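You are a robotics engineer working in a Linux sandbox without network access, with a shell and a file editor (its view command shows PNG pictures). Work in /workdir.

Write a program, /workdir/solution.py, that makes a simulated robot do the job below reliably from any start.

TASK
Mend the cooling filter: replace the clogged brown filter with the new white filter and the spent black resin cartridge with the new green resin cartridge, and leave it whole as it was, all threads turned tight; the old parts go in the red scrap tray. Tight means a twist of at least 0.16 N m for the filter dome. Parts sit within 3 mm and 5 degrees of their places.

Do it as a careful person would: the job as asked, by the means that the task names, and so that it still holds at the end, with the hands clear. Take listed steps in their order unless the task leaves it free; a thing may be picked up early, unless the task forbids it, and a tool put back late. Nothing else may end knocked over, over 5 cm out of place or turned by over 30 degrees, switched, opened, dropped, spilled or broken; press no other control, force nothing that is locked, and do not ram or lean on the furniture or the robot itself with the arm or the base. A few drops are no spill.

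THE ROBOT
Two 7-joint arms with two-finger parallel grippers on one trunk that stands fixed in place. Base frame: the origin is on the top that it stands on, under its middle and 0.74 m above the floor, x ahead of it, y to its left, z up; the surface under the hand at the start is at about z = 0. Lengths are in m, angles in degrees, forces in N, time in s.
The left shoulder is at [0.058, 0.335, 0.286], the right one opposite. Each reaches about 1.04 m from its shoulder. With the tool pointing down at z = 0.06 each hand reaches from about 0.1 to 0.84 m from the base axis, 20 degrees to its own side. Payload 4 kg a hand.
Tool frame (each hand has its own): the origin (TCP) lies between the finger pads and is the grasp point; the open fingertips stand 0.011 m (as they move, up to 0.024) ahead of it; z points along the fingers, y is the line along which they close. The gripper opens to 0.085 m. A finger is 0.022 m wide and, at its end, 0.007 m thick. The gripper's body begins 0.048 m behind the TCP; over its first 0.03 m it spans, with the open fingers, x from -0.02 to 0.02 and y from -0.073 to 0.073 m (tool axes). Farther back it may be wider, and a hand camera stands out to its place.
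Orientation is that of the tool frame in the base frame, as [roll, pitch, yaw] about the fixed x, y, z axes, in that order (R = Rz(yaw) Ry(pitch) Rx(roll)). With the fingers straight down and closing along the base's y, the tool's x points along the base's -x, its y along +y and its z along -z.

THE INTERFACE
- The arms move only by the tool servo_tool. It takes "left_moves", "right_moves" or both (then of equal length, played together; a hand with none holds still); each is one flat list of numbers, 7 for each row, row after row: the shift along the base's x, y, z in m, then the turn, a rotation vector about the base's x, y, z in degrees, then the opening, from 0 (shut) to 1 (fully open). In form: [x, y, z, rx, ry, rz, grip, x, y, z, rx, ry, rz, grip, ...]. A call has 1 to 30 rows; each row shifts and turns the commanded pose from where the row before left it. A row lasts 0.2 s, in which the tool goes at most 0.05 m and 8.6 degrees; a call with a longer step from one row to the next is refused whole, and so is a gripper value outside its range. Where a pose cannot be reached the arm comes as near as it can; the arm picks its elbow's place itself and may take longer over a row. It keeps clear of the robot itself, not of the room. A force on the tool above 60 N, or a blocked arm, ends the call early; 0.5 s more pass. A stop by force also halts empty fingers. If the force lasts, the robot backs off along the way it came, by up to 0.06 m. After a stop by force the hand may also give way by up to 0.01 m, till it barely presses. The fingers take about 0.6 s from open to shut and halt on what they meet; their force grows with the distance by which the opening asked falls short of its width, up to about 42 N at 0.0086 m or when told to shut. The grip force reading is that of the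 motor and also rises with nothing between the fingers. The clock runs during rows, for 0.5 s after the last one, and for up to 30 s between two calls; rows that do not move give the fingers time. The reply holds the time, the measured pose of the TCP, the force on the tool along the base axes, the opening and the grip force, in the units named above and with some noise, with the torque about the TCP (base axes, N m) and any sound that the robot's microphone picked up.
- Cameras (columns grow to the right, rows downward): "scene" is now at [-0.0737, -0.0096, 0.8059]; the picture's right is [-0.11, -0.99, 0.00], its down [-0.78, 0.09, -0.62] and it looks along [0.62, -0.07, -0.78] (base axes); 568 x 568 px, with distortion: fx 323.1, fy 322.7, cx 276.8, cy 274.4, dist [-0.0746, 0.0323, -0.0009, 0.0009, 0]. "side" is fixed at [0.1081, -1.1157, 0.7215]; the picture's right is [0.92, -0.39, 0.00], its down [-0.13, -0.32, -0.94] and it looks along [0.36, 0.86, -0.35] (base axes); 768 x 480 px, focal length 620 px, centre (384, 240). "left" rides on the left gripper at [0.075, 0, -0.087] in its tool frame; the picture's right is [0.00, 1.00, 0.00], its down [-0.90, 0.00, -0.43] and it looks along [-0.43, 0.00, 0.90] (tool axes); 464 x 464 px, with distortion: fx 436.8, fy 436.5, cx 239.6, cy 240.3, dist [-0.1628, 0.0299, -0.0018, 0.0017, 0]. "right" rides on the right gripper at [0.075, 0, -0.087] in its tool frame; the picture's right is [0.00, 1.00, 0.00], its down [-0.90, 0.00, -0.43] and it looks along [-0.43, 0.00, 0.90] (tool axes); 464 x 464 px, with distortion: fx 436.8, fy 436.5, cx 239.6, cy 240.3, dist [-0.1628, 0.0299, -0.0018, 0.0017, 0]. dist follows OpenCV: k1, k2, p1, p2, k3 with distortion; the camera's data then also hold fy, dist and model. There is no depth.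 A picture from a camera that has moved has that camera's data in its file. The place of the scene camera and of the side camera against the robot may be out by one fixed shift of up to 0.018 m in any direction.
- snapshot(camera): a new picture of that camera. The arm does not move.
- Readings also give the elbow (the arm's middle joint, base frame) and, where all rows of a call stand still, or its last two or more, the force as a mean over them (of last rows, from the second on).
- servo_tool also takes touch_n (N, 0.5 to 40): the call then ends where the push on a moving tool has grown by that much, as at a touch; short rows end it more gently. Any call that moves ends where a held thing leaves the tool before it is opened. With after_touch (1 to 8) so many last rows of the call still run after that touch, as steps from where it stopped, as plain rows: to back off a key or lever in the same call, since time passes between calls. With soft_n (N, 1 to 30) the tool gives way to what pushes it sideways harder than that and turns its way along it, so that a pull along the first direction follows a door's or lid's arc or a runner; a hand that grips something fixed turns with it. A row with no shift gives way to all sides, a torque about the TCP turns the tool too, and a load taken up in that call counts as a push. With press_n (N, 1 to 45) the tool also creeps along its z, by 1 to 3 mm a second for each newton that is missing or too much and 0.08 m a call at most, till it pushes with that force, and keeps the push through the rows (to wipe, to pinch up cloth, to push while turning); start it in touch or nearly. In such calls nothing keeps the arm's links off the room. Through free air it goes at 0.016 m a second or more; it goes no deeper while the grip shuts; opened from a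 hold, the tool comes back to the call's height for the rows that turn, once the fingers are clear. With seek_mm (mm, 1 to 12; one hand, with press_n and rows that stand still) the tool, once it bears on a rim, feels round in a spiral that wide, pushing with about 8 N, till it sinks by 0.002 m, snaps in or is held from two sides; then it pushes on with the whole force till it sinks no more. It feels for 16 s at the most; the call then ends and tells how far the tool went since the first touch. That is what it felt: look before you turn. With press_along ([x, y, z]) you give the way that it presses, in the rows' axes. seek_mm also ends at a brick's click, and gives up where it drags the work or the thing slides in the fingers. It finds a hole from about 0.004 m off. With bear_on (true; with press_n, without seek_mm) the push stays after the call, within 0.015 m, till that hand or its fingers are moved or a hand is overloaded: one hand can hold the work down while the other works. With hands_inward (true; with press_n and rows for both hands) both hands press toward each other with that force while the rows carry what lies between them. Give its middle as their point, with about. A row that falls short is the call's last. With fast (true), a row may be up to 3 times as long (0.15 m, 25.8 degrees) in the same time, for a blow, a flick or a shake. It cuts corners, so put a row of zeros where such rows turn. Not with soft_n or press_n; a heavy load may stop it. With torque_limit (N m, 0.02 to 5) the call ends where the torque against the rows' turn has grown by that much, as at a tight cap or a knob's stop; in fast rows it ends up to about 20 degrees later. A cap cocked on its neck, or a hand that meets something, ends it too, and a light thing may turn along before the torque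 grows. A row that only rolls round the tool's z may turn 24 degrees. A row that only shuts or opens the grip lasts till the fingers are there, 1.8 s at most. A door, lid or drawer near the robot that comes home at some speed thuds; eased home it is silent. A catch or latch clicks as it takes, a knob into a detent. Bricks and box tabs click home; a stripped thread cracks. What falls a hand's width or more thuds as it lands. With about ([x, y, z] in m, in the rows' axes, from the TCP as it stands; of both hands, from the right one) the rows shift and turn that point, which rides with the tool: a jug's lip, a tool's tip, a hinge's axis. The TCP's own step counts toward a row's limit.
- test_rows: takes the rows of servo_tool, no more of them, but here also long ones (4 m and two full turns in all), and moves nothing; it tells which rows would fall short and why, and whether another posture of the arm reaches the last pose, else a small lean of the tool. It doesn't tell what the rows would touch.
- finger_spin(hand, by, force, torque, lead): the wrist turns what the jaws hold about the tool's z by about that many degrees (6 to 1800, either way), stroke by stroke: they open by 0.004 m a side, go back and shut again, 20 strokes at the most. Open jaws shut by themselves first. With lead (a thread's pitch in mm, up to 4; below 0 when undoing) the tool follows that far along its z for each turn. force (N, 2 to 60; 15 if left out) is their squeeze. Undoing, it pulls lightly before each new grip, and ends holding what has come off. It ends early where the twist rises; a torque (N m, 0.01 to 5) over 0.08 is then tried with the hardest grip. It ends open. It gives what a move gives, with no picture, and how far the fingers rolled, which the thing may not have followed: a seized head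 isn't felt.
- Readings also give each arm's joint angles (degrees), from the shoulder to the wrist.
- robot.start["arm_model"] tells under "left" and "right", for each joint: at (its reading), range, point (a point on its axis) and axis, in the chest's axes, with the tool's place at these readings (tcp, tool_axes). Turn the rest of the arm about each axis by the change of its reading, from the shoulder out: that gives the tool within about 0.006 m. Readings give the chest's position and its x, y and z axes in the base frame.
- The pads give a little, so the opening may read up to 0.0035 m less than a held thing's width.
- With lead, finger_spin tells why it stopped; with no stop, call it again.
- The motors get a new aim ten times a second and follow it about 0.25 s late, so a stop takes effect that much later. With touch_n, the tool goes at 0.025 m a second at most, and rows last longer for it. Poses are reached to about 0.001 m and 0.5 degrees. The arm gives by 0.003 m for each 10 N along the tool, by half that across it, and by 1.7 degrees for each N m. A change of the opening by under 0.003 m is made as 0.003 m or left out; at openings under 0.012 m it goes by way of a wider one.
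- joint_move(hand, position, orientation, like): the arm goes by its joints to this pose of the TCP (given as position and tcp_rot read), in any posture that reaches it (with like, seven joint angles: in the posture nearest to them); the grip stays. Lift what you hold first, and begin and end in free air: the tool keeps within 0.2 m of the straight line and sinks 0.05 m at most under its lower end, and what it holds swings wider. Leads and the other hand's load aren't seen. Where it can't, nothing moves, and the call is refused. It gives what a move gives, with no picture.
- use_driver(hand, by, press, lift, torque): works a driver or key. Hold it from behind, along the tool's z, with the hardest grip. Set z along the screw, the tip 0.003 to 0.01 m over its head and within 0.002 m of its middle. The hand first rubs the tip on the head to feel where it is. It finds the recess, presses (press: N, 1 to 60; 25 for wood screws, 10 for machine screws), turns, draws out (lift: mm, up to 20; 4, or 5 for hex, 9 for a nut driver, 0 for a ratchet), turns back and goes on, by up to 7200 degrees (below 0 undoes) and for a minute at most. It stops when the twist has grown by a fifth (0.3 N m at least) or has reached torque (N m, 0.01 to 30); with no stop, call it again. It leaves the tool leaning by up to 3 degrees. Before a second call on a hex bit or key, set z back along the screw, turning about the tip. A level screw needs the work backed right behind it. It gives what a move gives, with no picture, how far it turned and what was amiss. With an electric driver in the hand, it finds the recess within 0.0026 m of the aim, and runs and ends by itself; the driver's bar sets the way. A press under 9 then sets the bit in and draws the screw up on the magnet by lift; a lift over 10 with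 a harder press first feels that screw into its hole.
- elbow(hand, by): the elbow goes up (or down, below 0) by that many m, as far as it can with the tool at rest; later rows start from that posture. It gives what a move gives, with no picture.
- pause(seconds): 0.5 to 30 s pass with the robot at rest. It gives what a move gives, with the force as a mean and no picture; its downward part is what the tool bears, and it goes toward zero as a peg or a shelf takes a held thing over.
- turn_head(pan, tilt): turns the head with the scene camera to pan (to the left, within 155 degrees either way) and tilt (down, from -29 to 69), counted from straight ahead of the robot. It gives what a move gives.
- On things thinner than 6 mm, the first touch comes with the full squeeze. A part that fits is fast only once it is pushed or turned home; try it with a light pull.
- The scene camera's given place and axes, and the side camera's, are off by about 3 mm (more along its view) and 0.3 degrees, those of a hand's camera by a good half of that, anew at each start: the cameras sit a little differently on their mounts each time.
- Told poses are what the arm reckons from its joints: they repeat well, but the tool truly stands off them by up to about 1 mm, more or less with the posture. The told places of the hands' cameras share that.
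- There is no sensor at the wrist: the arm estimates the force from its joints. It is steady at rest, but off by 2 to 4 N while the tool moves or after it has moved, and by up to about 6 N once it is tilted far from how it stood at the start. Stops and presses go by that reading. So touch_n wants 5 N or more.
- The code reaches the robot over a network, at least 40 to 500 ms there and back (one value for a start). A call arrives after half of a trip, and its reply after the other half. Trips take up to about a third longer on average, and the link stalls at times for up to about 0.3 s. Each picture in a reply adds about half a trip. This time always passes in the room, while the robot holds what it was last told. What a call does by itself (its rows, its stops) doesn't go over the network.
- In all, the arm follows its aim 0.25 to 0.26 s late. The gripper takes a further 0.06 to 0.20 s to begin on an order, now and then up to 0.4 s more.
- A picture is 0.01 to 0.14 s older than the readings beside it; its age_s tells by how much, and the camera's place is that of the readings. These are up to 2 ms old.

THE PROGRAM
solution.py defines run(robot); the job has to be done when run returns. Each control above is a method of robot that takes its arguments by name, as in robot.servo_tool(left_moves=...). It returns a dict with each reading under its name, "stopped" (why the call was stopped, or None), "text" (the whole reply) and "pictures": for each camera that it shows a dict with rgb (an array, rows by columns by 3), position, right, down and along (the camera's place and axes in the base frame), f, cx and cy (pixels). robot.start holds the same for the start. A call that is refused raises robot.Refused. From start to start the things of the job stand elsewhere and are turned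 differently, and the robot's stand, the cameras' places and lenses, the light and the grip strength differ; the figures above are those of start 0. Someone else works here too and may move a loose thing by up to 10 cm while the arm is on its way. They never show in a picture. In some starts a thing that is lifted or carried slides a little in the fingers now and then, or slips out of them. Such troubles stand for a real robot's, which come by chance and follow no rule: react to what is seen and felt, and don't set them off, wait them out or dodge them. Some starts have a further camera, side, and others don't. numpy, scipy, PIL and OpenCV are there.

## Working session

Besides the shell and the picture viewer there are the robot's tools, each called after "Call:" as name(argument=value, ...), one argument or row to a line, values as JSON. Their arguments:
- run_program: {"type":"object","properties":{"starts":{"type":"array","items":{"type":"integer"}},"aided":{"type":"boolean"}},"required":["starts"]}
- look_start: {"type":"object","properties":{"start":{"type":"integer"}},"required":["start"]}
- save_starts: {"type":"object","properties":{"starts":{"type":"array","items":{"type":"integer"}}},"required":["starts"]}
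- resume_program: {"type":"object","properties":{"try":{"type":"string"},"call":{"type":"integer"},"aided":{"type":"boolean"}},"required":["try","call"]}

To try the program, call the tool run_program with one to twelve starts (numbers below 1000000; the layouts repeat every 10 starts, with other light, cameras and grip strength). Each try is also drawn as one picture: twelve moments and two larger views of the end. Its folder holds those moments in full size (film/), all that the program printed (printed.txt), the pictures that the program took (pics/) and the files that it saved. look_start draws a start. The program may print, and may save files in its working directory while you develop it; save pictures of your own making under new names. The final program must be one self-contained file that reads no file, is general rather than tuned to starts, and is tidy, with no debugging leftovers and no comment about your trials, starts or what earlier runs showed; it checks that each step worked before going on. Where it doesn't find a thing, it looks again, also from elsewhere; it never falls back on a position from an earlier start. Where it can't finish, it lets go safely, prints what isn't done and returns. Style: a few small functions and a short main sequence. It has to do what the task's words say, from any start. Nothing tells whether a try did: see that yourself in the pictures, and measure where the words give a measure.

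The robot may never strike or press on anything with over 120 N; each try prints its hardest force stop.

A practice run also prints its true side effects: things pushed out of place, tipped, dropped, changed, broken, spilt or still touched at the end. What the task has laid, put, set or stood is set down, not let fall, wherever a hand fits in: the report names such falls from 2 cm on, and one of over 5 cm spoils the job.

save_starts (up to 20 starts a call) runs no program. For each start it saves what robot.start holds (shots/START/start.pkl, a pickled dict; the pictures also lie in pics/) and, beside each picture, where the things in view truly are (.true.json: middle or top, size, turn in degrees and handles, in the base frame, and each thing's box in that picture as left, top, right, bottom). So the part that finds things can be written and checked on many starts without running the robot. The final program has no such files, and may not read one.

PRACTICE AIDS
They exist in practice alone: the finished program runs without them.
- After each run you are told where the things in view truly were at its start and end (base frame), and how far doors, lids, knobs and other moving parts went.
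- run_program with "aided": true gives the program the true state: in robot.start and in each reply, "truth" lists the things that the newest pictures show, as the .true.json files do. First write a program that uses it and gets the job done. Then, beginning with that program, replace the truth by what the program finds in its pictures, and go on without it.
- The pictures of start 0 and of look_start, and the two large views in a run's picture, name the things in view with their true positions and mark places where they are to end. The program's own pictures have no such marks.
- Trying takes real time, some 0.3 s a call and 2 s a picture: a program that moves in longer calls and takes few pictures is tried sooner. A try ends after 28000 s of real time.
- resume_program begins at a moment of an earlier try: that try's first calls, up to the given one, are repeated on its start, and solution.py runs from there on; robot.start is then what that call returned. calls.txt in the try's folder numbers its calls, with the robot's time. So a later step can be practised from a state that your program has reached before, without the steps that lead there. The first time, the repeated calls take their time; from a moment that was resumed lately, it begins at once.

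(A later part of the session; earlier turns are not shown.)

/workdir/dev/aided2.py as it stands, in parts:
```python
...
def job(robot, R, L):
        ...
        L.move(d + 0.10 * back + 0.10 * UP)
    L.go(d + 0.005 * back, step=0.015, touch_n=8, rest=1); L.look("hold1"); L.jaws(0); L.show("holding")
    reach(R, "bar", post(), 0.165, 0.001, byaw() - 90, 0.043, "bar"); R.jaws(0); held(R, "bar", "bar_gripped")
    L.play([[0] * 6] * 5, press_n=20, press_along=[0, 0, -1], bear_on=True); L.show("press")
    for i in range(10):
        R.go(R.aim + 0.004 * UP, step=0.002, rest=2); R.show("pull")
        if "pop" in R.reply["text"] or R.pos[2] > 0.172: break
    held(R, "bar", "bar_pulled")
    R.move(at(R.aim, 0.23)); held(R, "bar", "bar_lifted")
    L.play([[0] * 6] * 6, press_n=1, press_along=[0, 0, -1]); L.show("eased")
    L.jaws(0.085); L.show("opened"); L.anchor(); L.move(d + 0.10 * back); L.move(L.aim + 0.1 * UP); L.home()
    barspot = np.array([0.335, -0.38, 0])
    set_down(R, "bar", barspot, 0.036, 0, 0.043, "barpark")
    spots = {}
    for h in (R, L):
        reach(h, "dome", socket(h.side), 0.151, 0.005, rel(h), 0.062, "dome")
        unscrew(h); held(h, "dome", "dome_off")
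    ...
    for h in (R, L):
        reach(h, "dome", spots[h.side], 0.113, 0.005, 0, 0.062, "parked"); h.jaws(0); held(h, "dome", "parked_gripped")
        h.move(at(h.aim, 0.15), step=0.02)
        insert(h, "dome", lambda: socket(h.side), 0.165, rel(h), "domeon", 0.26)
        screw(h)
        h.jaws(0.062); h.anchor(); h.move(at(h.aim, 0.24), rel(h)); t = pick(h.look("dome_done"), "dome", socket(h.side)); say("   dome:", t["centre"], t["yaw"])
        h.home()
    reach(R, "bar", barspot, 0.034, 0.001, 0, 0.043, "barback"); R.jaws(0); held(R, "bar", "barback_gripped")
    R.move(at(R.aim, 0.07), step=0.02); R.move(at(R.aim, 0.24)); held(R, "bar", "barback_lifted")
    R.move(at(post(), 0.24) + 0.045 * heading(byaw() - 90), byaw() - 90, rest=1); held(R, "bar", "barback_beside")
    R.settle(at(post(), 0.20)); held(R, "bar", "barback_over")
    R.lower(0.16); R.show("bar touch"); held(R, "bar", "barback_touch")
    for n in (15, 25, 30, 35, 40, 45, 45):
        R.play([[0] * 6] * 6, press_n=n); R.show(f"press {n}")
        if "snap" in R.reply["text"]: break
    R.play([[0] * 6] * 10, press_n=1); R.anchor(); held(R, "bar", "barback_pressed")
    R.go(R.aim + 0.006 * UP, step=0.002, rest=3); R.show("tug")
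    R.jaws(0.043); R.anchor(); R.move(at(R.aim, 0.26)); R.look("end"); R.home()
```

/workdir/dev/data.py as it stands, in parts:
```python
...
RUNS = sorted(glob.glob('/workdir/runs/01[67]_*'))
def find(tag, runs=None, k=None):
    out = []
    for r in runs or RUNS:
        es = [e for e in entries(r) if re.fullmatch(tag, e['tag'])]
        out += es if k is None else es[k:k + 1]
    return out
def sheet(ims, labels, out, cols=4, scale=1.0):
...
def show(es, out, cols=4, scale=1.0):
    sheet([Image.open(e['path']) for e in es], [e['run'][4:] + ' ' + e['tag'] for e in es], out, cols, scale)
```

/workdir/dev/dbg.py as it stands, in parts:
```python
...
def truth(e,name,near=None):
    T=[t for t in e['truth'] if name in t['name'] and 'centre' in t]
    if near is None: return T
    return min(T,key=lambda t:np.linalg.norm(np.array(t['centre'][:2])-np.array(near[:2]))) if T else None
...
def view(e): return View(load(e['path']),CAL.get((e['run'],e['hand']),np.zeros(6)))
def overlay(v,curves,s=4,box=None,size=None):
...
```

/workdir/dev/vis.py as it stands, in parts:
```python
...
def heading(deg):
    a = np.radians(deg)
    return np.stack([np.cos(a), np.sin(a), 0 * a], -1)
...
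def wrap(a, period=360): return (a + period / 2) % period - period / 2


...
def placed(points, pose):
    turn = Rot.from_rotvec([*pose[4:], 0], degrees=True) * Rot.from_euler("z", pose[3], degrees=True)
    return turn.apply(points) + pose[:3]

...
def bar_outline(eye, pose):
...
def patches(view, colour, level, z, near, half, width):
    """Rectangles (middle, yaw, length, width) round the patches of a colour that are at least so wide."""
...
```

```bash
cd /workdir && cat dev/vis.py && cat dev/data.py dev/dbg.py dev/t1.py dev/t2.py
```

```text
import cv2
import numpy as np
from scipy.optimize import least_squares
from scipy.spatial.transform import Rotation as Rot

UP = np.array([0.0, 0.0, 1.0])
def heading(deg):
    a = np.radians(deg)
    return np.stack([np.cos(a), np.sin(a), 0 * a], -1)
def at(p, z): return np.array([p[0], p[1], z])
def wrap(a, period=360): return (a + period / 2) % period - period / 2


class View:
    def __init__(self, picture, error=np.zeros(6)):
        axes = np.column_stack([picture[k] for k in ("right", "down", "along")])
        self.picture = picture
        self.eye = np.asarray(picture["position"]) + axes @ error[:3]
        self.axes = axes @ Rot.from_rotvec(error[3:]).as_matrix()
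        self.rgb = np.asarray(picture["rgb"], np.float32)

    def project(self, points):
        p = self.picture
        c = (points - self.eye) @ self.axes
        x, y = np.moveaxis(np.clip(c[..., :2] / np.maximum(c[..., 2:], 1e-3), -1, 1), -1, 0)
        k1, k2, p1, p2, k3 = p.get("dist", np.zeros(5))
        r = x * x + y * y
        u = x * k + 2 * p1 * x * y + p2 * (r + 2 * x * x)
        v = y * k + 2 * p2 * x * y + p1 * (r + 2 * y * y)
        return np.stack([p["f"] * u + p["cx"], p.get("fy", p["f"]) * v + p["cy"]], -1)

    def colour(self, name):
        if name == "any": return self.rgb
        r, g, b = np.moveaxis(self.rgb, -1, 0)
        if name == "light": return np.maximum(b - r, 0)
        if name == "dark": return -g
        excess = dict(blue=b - np.maximum(r, g), yellow=np.minimum(r, g) - b, red=r - np.maximum(g, b), green=g - np.maximum(r, b))[name]
        return 400 * excess / (r + g + b + 60)

def sample(image, pixels):
    return cv2.remap(image, pixels.astype(np.float32), None, cv2.INTER_LINEAR, borderValue=[np.nan] * 3)

def circle(r, z=0.0, x=0.0, n=60):
    out = heading(np.arange(n) * 360 / n)
    return np.hstack([out * abs(r) + [x, 0, z], np.cross(UP, out) * np.sign(r)])

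def placed(points, pose):
    turn = Rot.from_rotvec([*pose[4:], 0], degrees=True) * Rot.from_euler("z", pose[3], degrees=True)
    return turn.apply(points) + pose[:3]

def edges(view, image, curve, pose, reach):
    """Where the picture's edges cross the normals of a curve."""
    pixels = view.project(placed(curve[:, :3], pose))
    along = view.project(placed(curve[:, :3] + 1e-4 * curve[:, 3:], pose)) - pixels
    along /= np.linalg.norm(along, axis=1, keepdims=True) + 1e-9
    normal = along[:, ::-1] * [-1, 1]
    steps = np.arange(-reach - 1, reach + 1.1, 0.5)
    profile = sum(sample(image, (pixels + side * along)[:, None] + steps[:, None] * normal[:, None]) for side in (-1, 0, 1)) / 3
    drop = profile[:, :-4] - profile[:, 4:]
    drop = np.nan_to_num(np.linalg.norm(drop, axis=2) if drop.ndim == 3 else drop)
    steps = steps[2:-2]
    peaks = (drop[:, 1:-1] >= drop[:, :-2]) & (drop[:, 1:-1] > drop[:, 2:])
    merit = peaks * np.sqrt(np.maximum(drop[:, 1:-1], 0)) * np.exp(-0.5 * (steps[1:-1] / reach) ** 2)
    best = merit.argmax(1) + 1
    a, b, c = (drop[np.arange(len(best)), best + k] for k in (-1, 0, 1))
    offset = steps[best] + 0.25 * np.clip((a - c) / np.minimum(a - 2 * b + c, -1e-6), -1, 1)
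    return pixels + offset[:, None] * normal, normal, (merit.max(1) > 0) & (b > 12)

def fit(view, colour, outline, pose, slack, reaches=(12, 7, 4, 2.5, 2.5)):
    image = cv2.GaussianBlur(view.colour(colour), None, 0.7)
    first, slack = np.array(pose, float), np.array(slack, float)
    pose, free = first.copy(), np.flatnonzero(slack)
    for reach in reaches:
        curve = outline(view.eye, pose)
        found, normal, clear = edges(view, image, curve, pose, reach)
        miss = lambda p: ((view.project(placed(curve[:, :3], p)) - found) * normal).sum(1)
        for _ in range(4):
            error = miss(pose)
            slope = np.column_stack([(miss(pose + 1e-3 * slack * np.eye(6)[k]) - error) / 1e-3 for k in free])
            weight = 0.2 * clear / (1 + (error / (0.25 * reach)) ** 2) ** 2
            pull = slope.T @ (weight * error) + (pose - first)[free] / slack[free]
            pose[free] -= slack[free] * np.linalg.solve(slope.T * weight @ slope + np.eye(len(free)), pull)
    return pose, np.mean(clear & (abs(miss(pose)) < 1.2))

def rim(eye, pose, rings, hiding=()):
    """The arcs of a round part's rings (radius, height) that form its silhouette."""
    eye = (eye - pose[:3]) @ placed(np.eye(3), np.r_[0, 0, 0, pose[3:]]).T
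    arcs = []
    for r, z in rings:
        arc = circle(r, z)
        for r2, z2 in (*rings, *hiding):
            crossing = eye + (arc[:, :3] - eye) * (z2 - eye[2]) / (z - eye[2])
            arc = arc[np.hypot(*crossing.T[:2]) > r2 - 1e-5]
        arcs.append(arc)
    return np.vstack(arcs)

HEAD = [(0.0188, 0), (0.0252, -0.020), (0.0252, -0.026)]
COLLAR = [(0.0283, -0.097), (0.0278, -0.110)]
def dome_outline(eye, pose):
    return np.vstack([rim(eye, pose, HEAD), rim(eye, pose, COLLAR, [*HEAD, (0.026, -0.06)])])

def cartridge_outline(eye, pose):
    return np.vstack([circle(0.0186), circle(0.005, n=20)])

def held_outline(eye, pose):
    return np.vstack([cartridge_outline(eye, pose), rim(eye, pose, [(0.0186, -0.085)], [(0.0186, -0.07)])])

def socket_outline(eye, pose):
    return np.vstack([rim(eye, pose, [(0.0228, 0.011), (0.0228, 0.0)]), circle(0.005, n=20)])

def bar_outline(eye, pose):
    sides = [[s * x, s * 0.027, 0, -s, 0, 0] for s in (-1, 1) for x in np.linspace(-0.084, 0.084, 40)]
    ends = [[s * 0.088, y, 0, 0, s, 0] for s in (-1, 1) for y in np.linspace(-0.022, 0.022, 12)]
    curve = np.vstack([sides, ends, circle(-0.0215, x=-0.06, n=40), circle(-0.0215, x=0.06, n=40)])
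    outward = placed(np.cross(curve[:, 3:], UP), np.r_[0, 0, 0, pose[3:]])
    facing = ((eye - placed(curve[:, :3], pose)) * outward).sum(1) > 0
    curve[:, 2] = np.where(facing, -0.034, -0.024)
    return curve

def plan(view, image, z, near, half):
    """The picture redrawn from straight above on the level z, one cell a millimetre."""
    steps = np.arange(-half, half, 0.001)
    grid = np.stack(np.meshgrid(near[0] + steps, near[1] + steps, [z], indexing="ij"), -1)[:, :, 0]
    return grid, sample(image, view.project(grid))

def patches(view, colour, level, z, near, half, width):
    """Rectangles (middle, yaw, length, width) round the patches of a colour that are at least so wide."""
    grid, values = plan(view, cv2.GaussianBlur(view.colour(colour), None, 1), z, near, half)
    mask = cv2.morphologyEx(np.uint8(values > level), cv2.MORPH_OPEN, cv2.getStructuringElement(cv2.MORPH_ELLIPSE, (width, width)))
    found = []
    for contour in cv2.findContours(mask, cv2.RETR_EXTERNAL, cv2.CHAIN_APPROX_SIMPLE)[0]:
        (x, y), (a, b), angle = cv2.minAreaRect(np.float32(contour[:, 0, ::-1]))
        found.append((grid[0, 0] + [x / 1000, y / 1000, 0], (angle + 90 * (b > a)) % 180, max(a, b) / 1000, min(a, b) / 1000))
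    return sorted(found, key=lambda f: np.linalg.norm((f[0] - near)[:2]))

def rounds(view, z, near, half, radii):
    """Middles of concentric circular edges on the level z, the clearest first."""
    grid, rgb = plan(view, np.log(view.rgb + 25), z, near, half + 0.03)
    gx, gy = (np.nan_to_num(np.gradient(cv2.GaussianBlur(rgb, None, 0.8), axis=k)) for k in (0, 1))
    turn = ((gx + 1j * gy) ** 2).sum(2) / ((gx ** 2 + gy ** 2).sum(2) + 0.002)
    steps = np.arange(-26, 27) / 1000
    spot = steps[:, None] + 1j * steps
    rings = [np.exp(-0.5 * ((abs(spot) - r) / 0.0007) ** 2) for r in radii]
    kernel = sum(ring / ring.sum() for ring in rings) / len(rings) * np.exp(2j * np.angle(spot))
    score = cv2.filter2D(turn.real, -1, kernel.real) + cv2.filter2D(turn.imag, -1, kernel.imag)
    peaks = (score == cv2.dilate(score, np.ones((21, 21)))) & (score > 0.35)
    order = np.argsort(-score[peaks])
    return list(zip(grid[peaks][order], score[peaks][order]))
import json, glob, os, re, numpy as np
from PIL import Image, ImageDraw
import sys; sys.path.insert(0, '/workdir/dev')
from camtools import load
def entries(run):
    L = json.load(open(f'{run}/log.json'))
    P = [p for p in sorted(glob.glob(f'{run}/pics/*.png')) if not os.path.basename(p).startswith('000') and ('left' in p or 'right' in p)]
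    assert len(P) == len(L), (run, len(P), len(L))
    for e, p in zip(L, P): e['path'] = p; e['run'] = run.split('/')[-1]
    return L
RUNS = sorted(glob.glob('/workdir/runs/01[67]_*'))
def find(tag, runs=None, k=None):
    out = []
    for r in runs or RUNS:
        es = [e for e in entries(r) if re.fullmatch(tag, e['tag'])]
        out += es if k is None else es[k:k + 1]
    return out
def sheet(ims, labels, out, cols=4, scale=1.0):
    ims = [Image.fromarray(m) if isinstance(m, np.ndarray) else m for m in ims]
    ims = [m.resize((int(m.width * scale), int(m.height * scale)), Image.LANCZOS) for m in ims]
    w = max(m.width for m in ims); h = max(m.height for m in ims)
    W = Image.new('RGB', (w * min(cols, len(ims)), h * ((len(ims) + cols - 1) // cols)))
    for i, m in enumerate(ims):
        m = m.convert('RGB'); d = ImageDraw.Draw(m); d.rectangle((0, 0, 6 * len(labels[i]) + 4, 12), fill=(0, 0, 0)); d.text((2, 0), labels[i], fill=(255, 255, 255))
        W.paste(m, (w * (i % cols), h * (i // cols)))
    W.save(out)
def show(es, out, cols=4, scale=1.0):
    sheet([Image.open(e['path']) for e in es], [e['run'][4:] + ' ' + e['tag'] for e in es], out, cols, scale)
import sys; sys.path.insert(0,'/workdir/dev')
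from data import *; import vis; from vis import *
import pickle
np.set_printoptions(precision=2, suppress=True, linewidth=200)
def truth(e,name,near=None):
    T=[t for t in e['truth'] if name in t['name'] and 'centre' in t]
    if near is None: return T
    return min(T,key=lambda t:np.linalg.norm(np.array(t['centre'][:2])-np.array(near[:2]))) if T else None
CAL=pickle.load(open('/workdir/dev/cal.pkl','rb'))
def view(e): return View(load(e['path']),CAL.get((e['run'],e['hand']),np.zeros(6)))
def overlay(v,curves,s=4,box=None,size=None):
    im=cv2.resize(v.rgb.astype(np.uint8),None,fx=s,fy=s,interpolation=cv2.INTER_CUBIC); allp=[]
    for X,col in curves:
        P=(v.project(X) if X.shape[1]==3 else X); allp.append(P)
        for q in (P+0.5)*s-0.5: cv2.circle(im,(int(round(q[0])),int(round(q[1]))),1 if s>2 else 0,col,-1)
    if box is None:
        P=np.vstack(allp); c=(P.min(0)+P.max(0))/2; h=size or (P.max(0)-P.min(0)).max()/2+10
        box=(c[0]-h,c[1]-h,c[0]+h,c[1]+h)
    return Image.fromarray(im).crop([int(b*s) for b in box])
import sys; sys.path.insert(0,'/workdir/dev')
from data import *; from vis import *
import pickle
np.set_printoptions(precision=2, suppress=True, linewidth=200)
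def truth(e,name): return [t for t in e['truth'] if name in t['name'] and 'centre' in t]
CAL={}; R=float(sys.argv[1])
for run in RUNS:
    for hand in ('left','right'):
        es=[e for e in entries(run) if e['tag']=='calib' and e['hand']==hand]
        obs=[]; qs=[]; rs=[]
        for e in es:
            p=load(e['path']); v=View(p); px=[]
            for d in sorted(truth(e,'dome'),key=lambda t:t['centre'][1]):
                pose,q=fit(v,'light',lambda eye,pose:circle(R),[*d['centre'][:2],0.151,0,0,0],[.01,.01,.005,0,0,0]); px.append(v.project(pose[:3])); qs.append(q); rs.append(pose[2])
            obs.append((p,np.array(px)))
        D=np.array([d['centre'] for d in sorted(truth(es[0],'dome'),key=lambda t:t['centre'][1])]); c=D.mean(0)
        def res(x,obs=obs):
            caps=np.array([[x[6],x[7],0.151]])+np.outer([-.06,.06],heading(np.degrees(x[8])))
            return np.r_[np.concatenate([(View(p,x[:6]).project(caps)-px).ravel() for p,px in obs])/0.6,x[:3]/0.002,x[3:6]/0.004]
        x0=np.r_[np.zeros(6),c[:2],np.arctan2(*(D[1]-D[0])[1::-1])]
        s=least_squares(res,x0,x_scale=0.001)
        CAL[run.split('/')[-1],hand]=s.x[:6]
        print(run[-9:],hand[0],'t',s.x[:3]*1000,'r',np.degrees(s.x[3:6]),'pos err',(s.x[6:8]-c[:2])*1000,'z',(np.mean(rs)*1000).round(1),'rms px',np.std(s.fun[:-6]*0.6).round(2),'q',np.min(qs).round(2),np.mean(qs).round(2))
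pickle.dump(CAL,open('/workdir/dev/cal.pkl','wb'))
from dbg import *
import collections
# per-ring residuals and accuracy for the dome
def ringres(v,colour,outline,pose):
    cur=outline(v.eye,pose); f,n,c=edges(v,cv2.GaussianBlur(v.colour(colour),None,0.7),cur,pose,4)
    r=((f-v.project(placed(cur[:,:3],pose)))*n).sum(1)*np.linalg.norm(placed(cur[:,:3],pose)-v.eye,axis=1)/437*1000
    return cur,r,c
for tags in ('dome_reach0','parked_reach0','dome_done','domepark_left','dome_reach1','parked_reach1','domeon_over','domeon_seated'):
    E=[];RR=collections.defaultdict(list)
    for e in find(tags):
        v=view(e); d=truth(e,'dome',e['pos']); c=np.array([*d['centre'][:2],d['centre'][2]+0.056])
        if tags in('dome_reach0','parked_reach0','dome_done','domepark_left'):
            P=patches(v,'blue',45,c[2]-0.013,e['pos'],0.15,29); g=at(P[0][0],c[2])
        else: g=c+[0.001,-0.001,0.002]
        pose,q=fit(v,'blue',dome_outline,[*g,0,0,0],[.01,.01,.005,0,0,0])
        o=heading(e['yaw']); l=heading(e['yaw']+90)
        E.append([(g-c)@o*1000,(pose[:3]-c)@o*1000,(pose[:3]-c)@l*1000,(pose[2]-c[2])*1000,q])
        cur,r,ok=ringres(v,'blue',dome_outline,pose)
        for z in set(cur[:,2]):
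            m=ok&(cur[:,2]==z)
            if m.any(): RR[z].append(np.median(r[m]))
    E=np.array(E); print(tags,len(E),'mean',E.mean(0),'sd',E.std(0),'minq',E[:,4].min().round(2),{float(z):round(float(np.mean(r)),2) for z,r in sorted(RR.items())})
```

```bash
cd /workdir/dev && python -c "
from dbg import *
es=find('survey',RUNS[:4])
show(es,'/workdir/tmp/a.png',cols=3,scale=0.9)
print(es[0]['truth'])
"
```

```text
[{'name': 'cooling filter block', 'centre': [0.481, -0.067, 0.074], 'size': [0.236, 0.1, 0.147], 'yaw': 56.0, 'tilt': 0, 'foot_top_z': [0.0, 0.147]}, {'name': 'new white filter', 'centre': [0.438, -0.368, 0.047], 'size': [0.037, 0.037, 0.085], 'yaw': 96.0, 'tilt': 0, 'foot_top_z': [0.004, 0.089]}, {'name': 'new green resin cartridge', 'centre': [0.43, -0.296, 0.047], 'size': [0.037, 0.037, 0.085], 'yaw': 96.0, 'tilt': 0, 'foot_top_z': [0.004, 0.089]}, {'name': 'filter dome', 'centre': [0.441, -0.112, 0.095], 'size': [0.058, 0.058, 0.113], 'yaw': 56.0, 'tilt': 0, 'foot_top_z': [0.038, 0.151]}, {'name': 'filter dome', 'centre': [0.507, -0.012, 0.095], 'size': [0.058, 0.058, 0.113], 'yaw': 56.0, 'tilt': 0, 'foot_top_z': [0.038, 0.151]}, {'name': 'yellow locking bar', 'centre': [0.474, -0.062, 0.148], 'size': [0.176, 0.054, 0.034], 'yaw': 56.0, 'tilt': 0, 'foot_top_z': [0.131, 0.165]}, {'name': 'clogged brown filter', 'centre': [0.441, -0.112, 0.081], 'size': [0.037, 0.037, 0.085], 'yaw': 56.0, 'tilt': 0, 'foot_top_z': [0.038, 0.123]}, {'name': 'spent black resin cartridge', 'centre': [0.507, -0.012, 0.081], 'size': [0.037, 0.037, 0.085], 'yaw': 56.0, 'tilt': 0, 'foot_top_z': [0.038, 0.123]}, {'name': 'red scrap tray', 'top': [0.503, 0.22, 0.004], 'size': [0.188, 0.158], 'yaw': 112.0}, {'name': 'spares tray', 'centre': [0.434, -0.332, 0.007], 'size': [0.16, 0.12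, 0.014], 'yaw': 96.0, 'tilt': 0, 'foot_top_z': [0.0, 0.014]}, {'name': 'red scrap tray', 'centre': [0.503, 0.22, 0.018], 'size': [0.2, 0.17, 0.035], 'yaw': 112.0, 'tilt': 0, 'foot_top_z': [0.0, 0.035]}]
```

View /workdir/tmp/a.png

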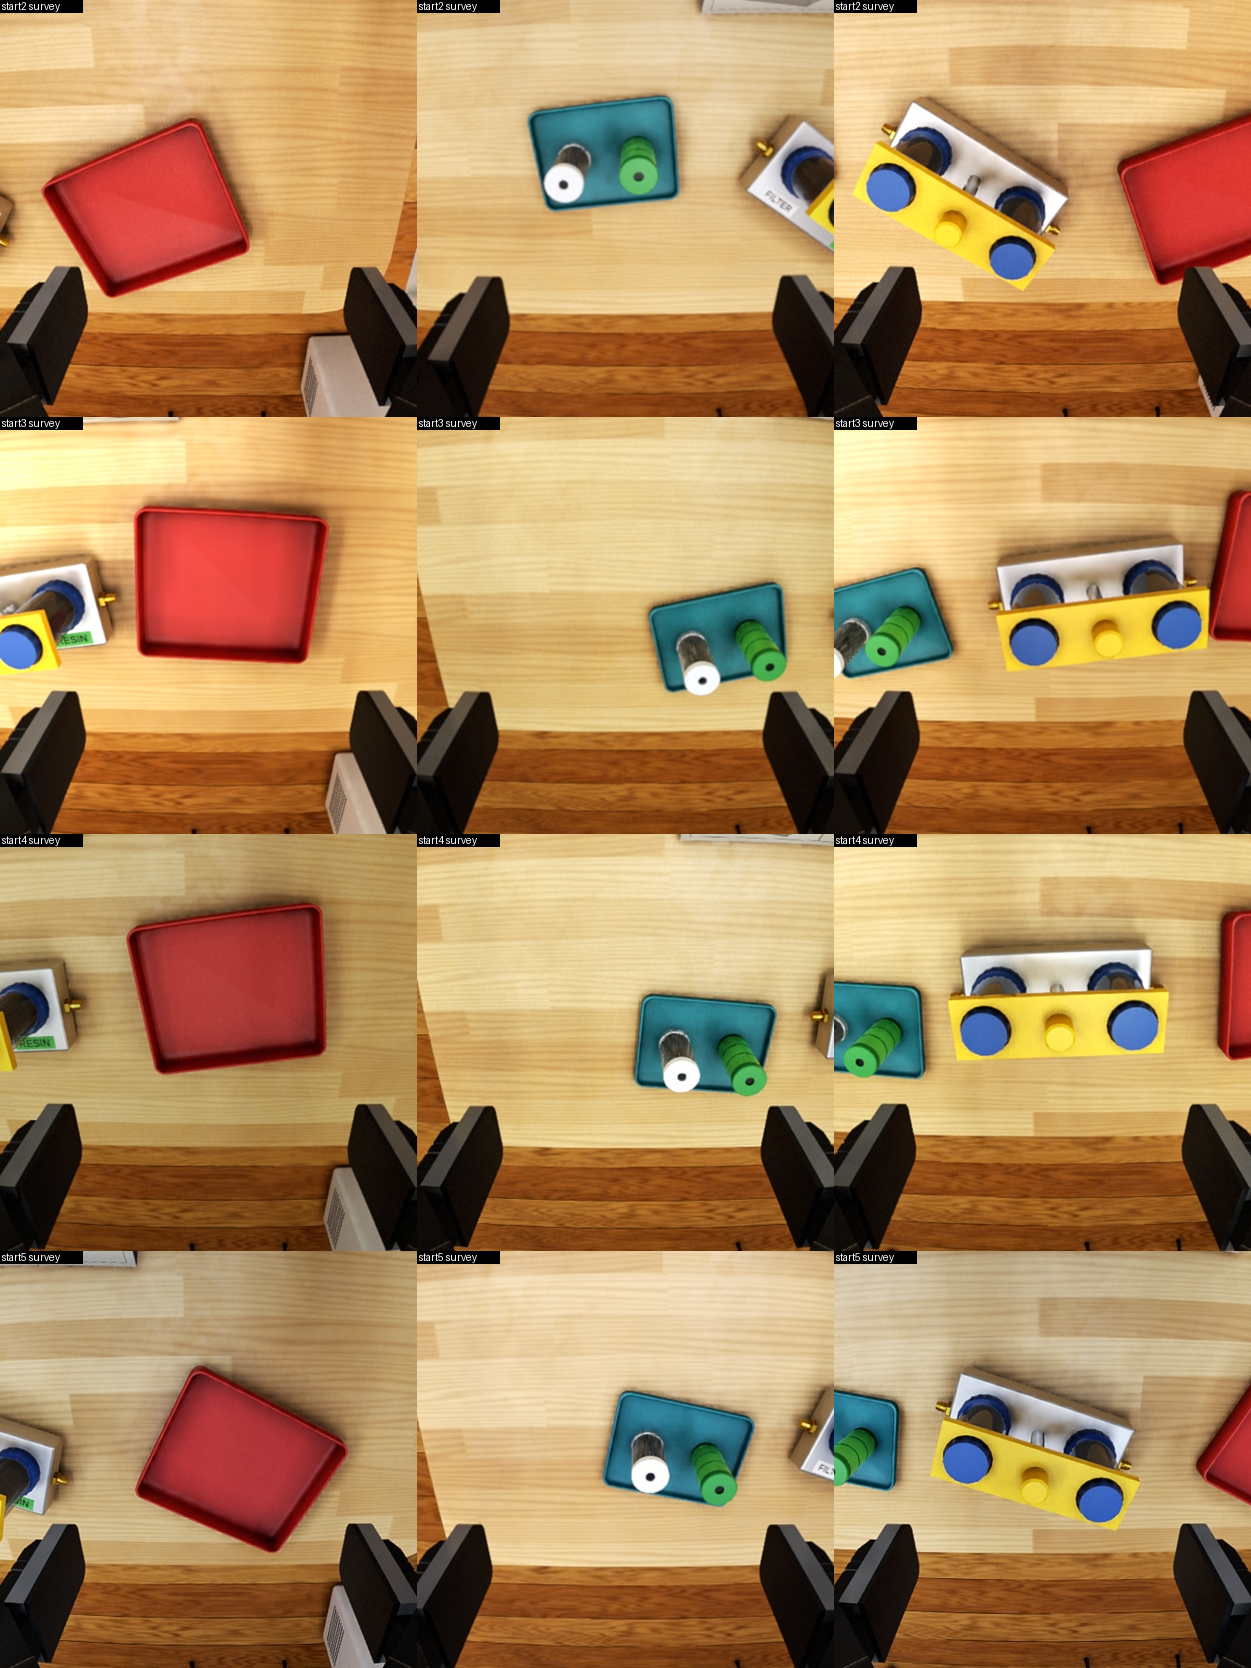

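```bash
cd /workdir/dev && cat > t3.py <<'EOF'
from dbg import *
# bar coarse + fit
for tags,k in (('survey',2),('bar_reach0',None),('bar_reach1',None),('bar_lifted',None),('barpark_carried',None),('barpark_left',None),('barback_reach0',None),('barback_reach1',None),('barback_lifted',None),('barback_beside',None),('barback_over',None),('barback_touch',None),('end',None)):
    E=[];C=[]
    for e in find(tags,k=k):
        v=view(e); d=truth(e,'bar',e['pos'])
        if d is None: continue
        c=np.array([*d['centre'][:2],d['centre'][2]+0.017])
        P=[p for p in patches(v,'yellow',85,c[2]-0.024,c,0.2,5)]
        P=sorted(P,key=lambda p:-p[2]*p[3])
        if P: C.append([*((P[0][0]-c)[:2]*1000),wrap(P[0][1]-d['yaw'],180),P[0][2]*1000,P[0][3]*1000,len(P)])
        g=np.r_[c+[0.002,-0.002,0.002],d['yaw']+3,0,0]
        pose,q=fit(v,'yellow',bar_outline,g,[.01,.01,.005,10,0,0])
        o=heading(e['yaw']); l=heading(e['yaw']+90)
        E.append([(pose[:3]-c)@o*1000,(pose[:3]-c)@l*1000,(pose[2]-c[2])*1000,wrap(pose[3]-d['yaw'],180),q])
    E=np.array(E); C=np.array(C); print(tags,len(E),'fit mean',E.mean(0),'sd',E.std(0),'minq',E[:,4].min().round(2)); print('      coarse',len(C),C.mean(0),C.std(0))
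EOF
python t3.py
```

```text
survey 16 fit mean [ 0.82 -0.57  0.27  0.15  0.54] sd [1.   0.79 1.2  0.36 0.04] minq 0.48
      coarse 16 [ -1.94   0.59   0.06 170.45  58.35   3.19] [ 1.17  6.5   0.46 11.15  2.17  0.73]
bar_reach0 16 fit mean [-0.17  0.02  1.48  0.36  0.47] sd [0.62 0.92 0.82 0.85 0.11] minq 0.19
      coarse 16 [ -2.46  -1.33   0.09 167.35  56.51   3.  ] [ 4.02  7.02  0.31 15.49  0.94  0.71]
bar_reach1 16 fit mean [ 1.25 -0.63  2.39  1.79  0.15] sd [0.86 1.61 0.83 1.16 0.07] minq 0.09
      coarse 16 [  1.48  -1.94   0.04 135.58  64.04   1.56] [1.42 3.   0.34 6.66 0.65 0.5 ]
bar_lifted 16 fit mean [ 1.2  -0.15  0.93  1.64  0.29] sd [1.38 0.74 0.87 1.48 0.15] minq 0.08
      coarse 16 [  0.58  -3.38   0.13 162.04  62.54   1.25] [1.59 1.35 0.38 3.46 2.41 0.43]
barpark_carried 16 fit mean [1.18 0.39 0.53 1.47 0.27] sd [0.82 0.63 0.59 1.26 0.13] minq 0.13
      coarse 16 [  1.14  -4.13  -0.28 158.65  62.87   1.38] [0.55 4.57 0.46 9.96 0.65 0.7 ]
barpark_left 16 fit mean [ 0.26  0.13 -0.2  -0.05  0.8 ] sd [0.66 0.32 0.5  0.28 0.03] minq 0.74
      coarse 16 [ -1.08  -0.15  -0.06 174.28  55.02   1.  ] [0.57 0.33 0.33 0.48 0.49 0.  ]
barback_reach0 14 fit mean [ 0.02  0.06  0.13 -0.07  0.79] sd [0.38 0.39 0.37 0.28 0.02] minq 0.74
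      coarse 14 [ -1.2   -0.08  -0.07 174.48  55.18   1.  ] [0.37 0.43 0.25 0.48 0.45 0.  ]
barback_reach1 14 fit mean [2.52 0.38 0.51 2.73 0.18] sd [0.79 0.39 0.83 0.67 0.03] minq 0.13
      coarse 14 [  1.11  -3.9   -0.08 133.23  63.     3.14] [0.37 3.46 0.32 7.1  0.78 0.35]
barback_lifted 14 fit mean [1.18 0.39 0.34 1.25 0.34] sd [1.11 0.48 0.62 1.13 0.18] minq 0.18
      coarse 14 [  0.93  -6.46  -0.19 155.24  62.03   1.64] [ 0.69  6.64  0.39 13.84  2.63  0.72]
barback_beside 13 fit mean [1.42 0.02 0.73 1.72 0.27] sd [0.96 0.36 0.67 1.34 0.11] minq 0.16
      coarse 13 [  1.2   -3.81   0.04 161.68  62.98   1.15] [1.82 2.03 0.35 2.51 1.94 0.36]
barback_over 13 fit mean [ 0.43 -0.21  1.93  1.5   0.26] sd [1.18 0.62 1.6  1.03 0.12] minq 0.17
      coarse 13 [  0.67  -3.72   0.04 161.63  61.89   1.23] [1.99 2.   0.43 2.66 2.38 0.42]
barback_touch 13 fit mean [ 0.6  -1.42  3.1   2.49  0.17] sd [1.14 1.31 1.68 1.03 0.07] minq 0.1
      coarse 13 [  0.16  -3.28   0.21 141.98  61.62   2.08] [ 2.1   2.07  0.37 11.26  2.68  0.73]
end 13 fit mean [-0.09 -0.08  0.79 -0.    0.56] sd [0.4  0.31 0.58 0.23 0.09] minq 0.43
      coarse 13 [ -3.04  -3.68  -0.13 163.23  55.85   2.62] [ 3.69  5.7   0.35 20.2   0.58  1.  ]
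```

```bash
cd /workdir/dev && python -c "
from dbg import *
ims=[];labs=[]
for tag in ('bar_reach0','barback_reach1','barback_lifted','barback_beside','barback_over','barback_touch'):
  for e in find(tag)[5:8]:
    v=view(e); d=truth(e,'bar',e['pos']); c=np.array([*d['centre'][:2],d['centre'][2]+0.017]); pose=np.r_[c,d['yaw'],0,0]
    ims.append(overlay(v,[(placed(bar_outline(v.eye,pose)[:,:3],pose),(255,0,0))],s=1,box=(0,0,464,464))); labs.append(e['run']+' '+tag)
sheet(ims[:9],labs[:9],'/workdir/tmp/a.png',cols=3)
sheet(ims[9:],labs[9:],'/workdir/tmp/b.png',cols=3)
"
```

```text
(no output)
```

View /workdir/tmp/a.png

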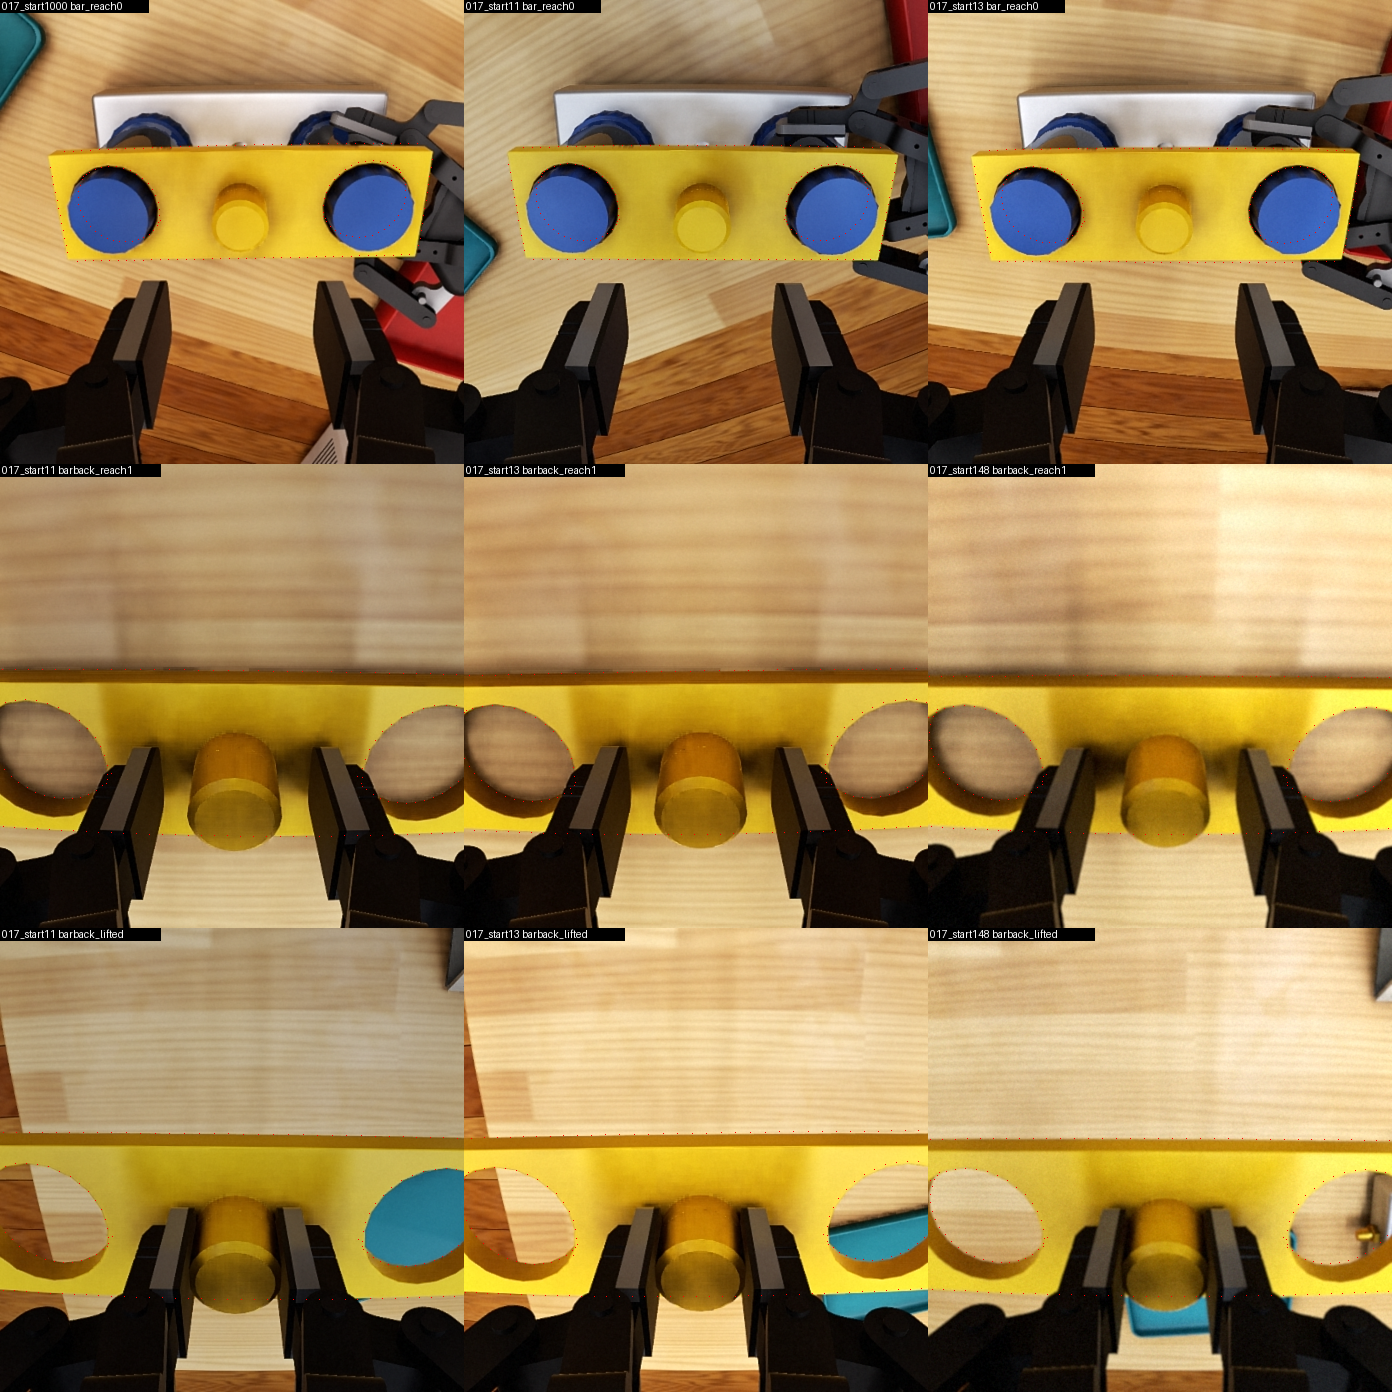

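View /workdir/tmp/b.png

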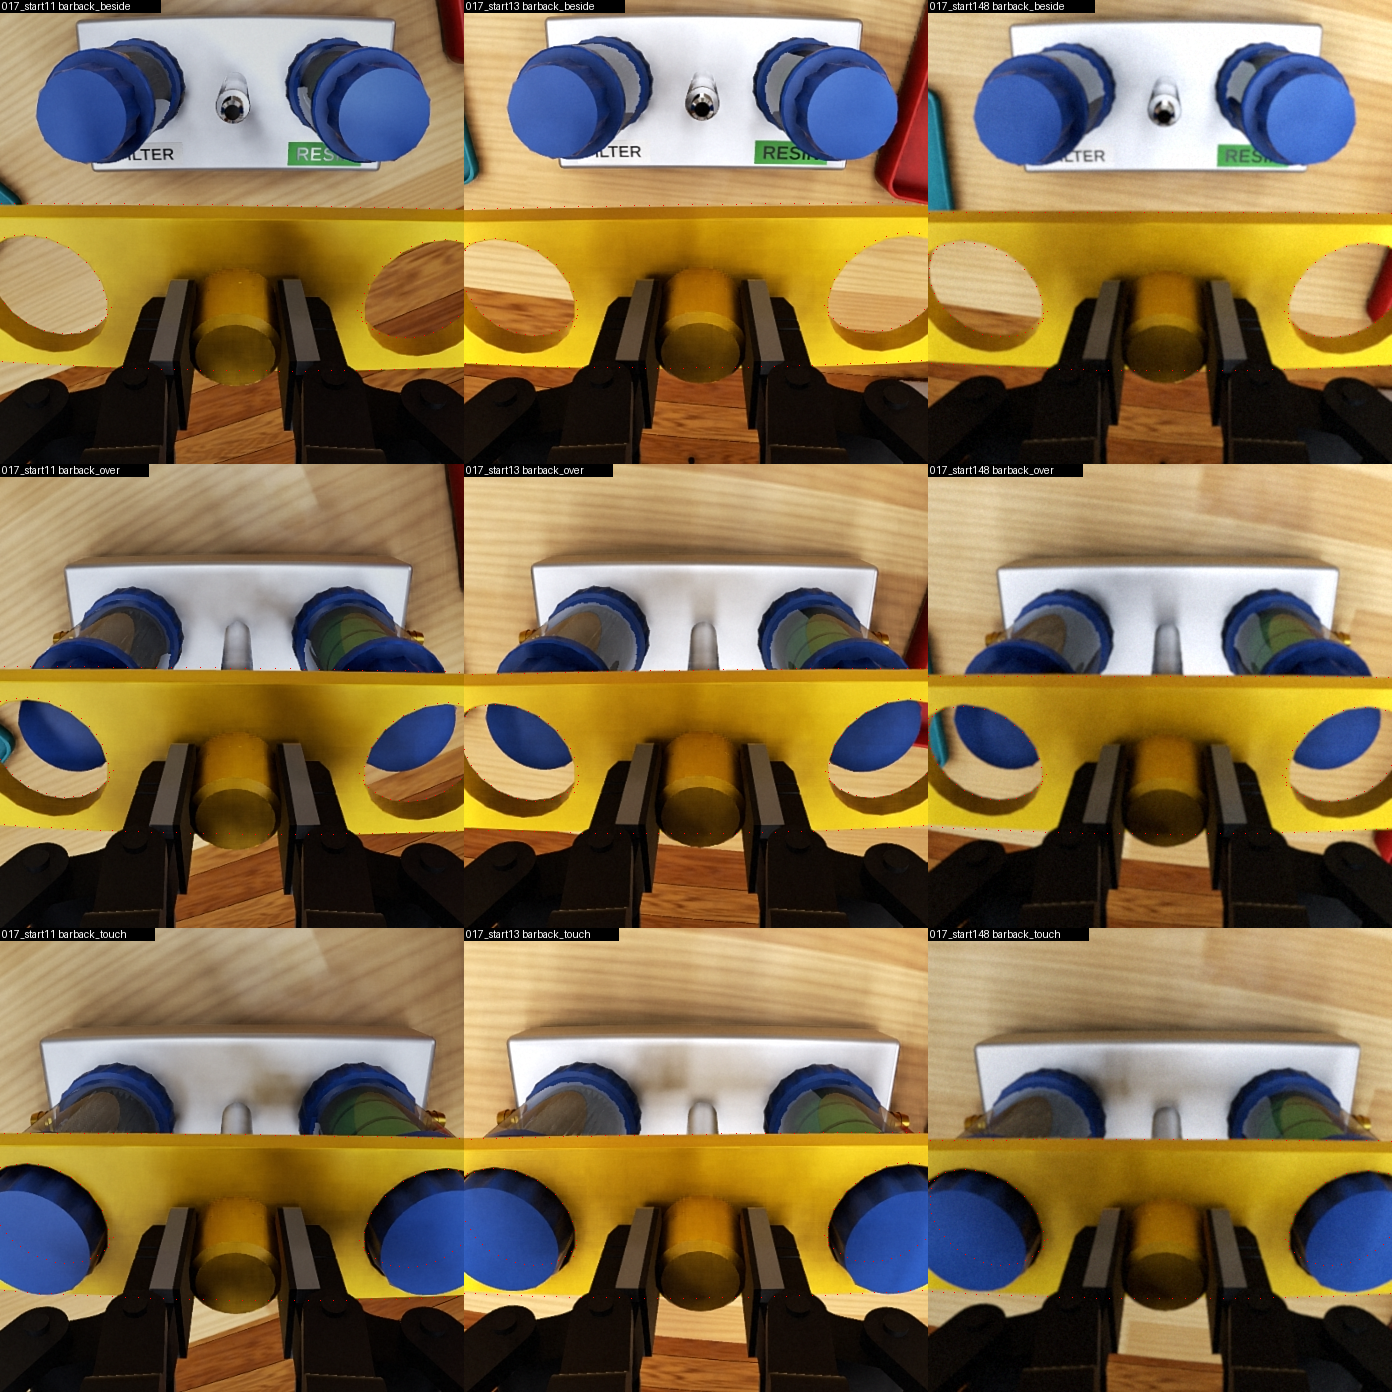

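```bash
cd /workdir/dev && python -c "
from dbg import *
import re
for run in RUNS:
    rows=[]
    for l in open(run+'/trace.txt'):
        m=re.match(r'\s+held (\w+) (\w+) t=([\d.]+) offset \[(.*?)\] tilt (\S+) dyaw (\S+) open (\S+)',l)
        if m: rows.append((m[1],m[2],np.array(m[4].split(),float)*1000,float(m[5]),float(m[6]),float(m[7])))
    prev=None; out=[]
    for r in rows:
        if prev and prev[0]==r[0] and not r[1].endswith(('gripped','dome_off')):
            d=r[2]-prev[2]
            if abs(d).max()>1.6 or r[3]>1 or abs(wrap(r[4]-prev[4]))>1: out.append(f'{r[0]}:{r[1]} off{r[2].round(1)} d{d.round(1)} tilt{r[3]} dyaw{wrap(r[4]-prev[4])}')
        prev=r
    print(run[-10:]); [print('    ',o) for o in out]
"
```

```text
016_start2
016_start3
     bar:bar_pulled off[ 0.3 -1.  17.6] d[ 0.5 -0.6 -0.6] tilt2.0 dyaw0.0
     bar:bar_lifted off[ 0.4 -0.9 18.1] d[0.1 0.1 0.5] tilt2.0 dyaw0.0
     bar:barpark_carried off[ 1.8 -0.4 18. ] d[ 1.4  0.5 -0.1] tilt2.0 dyaw1.0
     bar:barpark_low off[ 1.3 -0.6 18.1] d[-0.5 -0.2  0.1] tilt2.0 dyaw-1.0
016_start4
     brown:tray off[ 0.8 -0.8 37.8] d[ 0.4 -0.6 -0.1] tilt0.0 dyaw5.0
     black:tray off[-0.7 -0.6 38.2] d[-0.6 -0.3 -0.2] tilt0.0 dyaw-5.0
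016_start5
     dome:domeon_beside off[ 1.8 -0.1 60.7] d[ 1.7 -0.2 -0.4] tilt0.0 dyaw0.0
17_start10
     bar:barpark_low off[-0.7 -0.7 17.9] d[ 0.4 -0.3  0.4] tilt0.0 dyaw4.0
     dome:domepark_low off[ 0.  -0.4 67.7] d[-0.1 -0.2  5.5] tilt0.0 dyaw-3.0
     dome:domeon_lifted off[-1.   0.2 63.1] d[-0.6  0.1  2.9] tilt0.0 dyaw0.0
     dome:domeon_beside off[-1.5  0.  69.8] d[-0.5 -0.2  6.7] tilt1.0 dyaw0.0
     bar:barback_beside off[ 0.6  0.4 17.6] d[-0.5  0.   0.1] tilt0.0 dyaw3.0
_start1000
17_start11
17_start13
7_start148
7_start259
17_start26
     green:new_near off[ 1.   0.6 38.4] d[0.  0.3 1. ] tilt0.0 dyaw-4.0
     dome:domeon_beside off[ 0.2  0.6 61.9] d[0.3 0.1 0.7] tilt0.0 dyaw-4.0
     bar:barback_lifted off[-1.3  0.3 17.6] d[-0.1  0.4 -0.1] tilt0.0 dyaw5.0
17_start37
017_start6
     dome:domepark_carried off[ 0.9  0.1 60.4] d[ 1.8  0.2 -0.3] tilt0.0 dyaw0.0
017_start7
     dome:domeon_beside off[ 0.9  0.7 61.9] d[0.7 1.8 1. ] tilt0.0 dyaw0.0
017_start8
     bar:barpark_carried off[-0.3  0.5 18.6] d[ 0.   0.9 -0.7] tilt1.0 dyaw-2.0
     dome:domepark_carried off[-0.4 -0.5 61.6] d[-0.9 -0.4  0.8] tilt0.0 dyaw-5.0
     brown:scrap_low off[-0.4 -0.2 38. ] d[ 0.7 -0.6  0.2] tilt0.0 dyaw6.0
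     green:new_lifted off[ -0.3  -0.6 201.9] d[  0.4  -1.1 164.1] tilt0.0 dyaw1.0
017_start9
     dome:domepark_low off[ 0.6  0.4 65. ] d[0.2 0.4 2.9] tilt0.0 dyaw4.0
     brown:tray off[-1.   0.3 38.3] d[-0.6  0.   0.5] tilt0.0 dyaw4.0
     white:new_beside off[ 0.5  0.8 38.4] d[0.3 0.5 0.4] tilt0.0 dyaw-7.0
     dome:domeon_beside off[ 0.  -0.7 60.7] d[ 0.3 -0.7 -0.6] tilt0.0 dyaw-4.0
     dome:domeon_seated off[-0.2 -0.5 61.3] d[0.3 0.  0.7] tilt0.0 dyaw-2.0
     bar:barback_lifted off[  0.3  -0.9 222.8] d[  0.2  -1.1 205.1] tilt0.0 dyaw1.0
```

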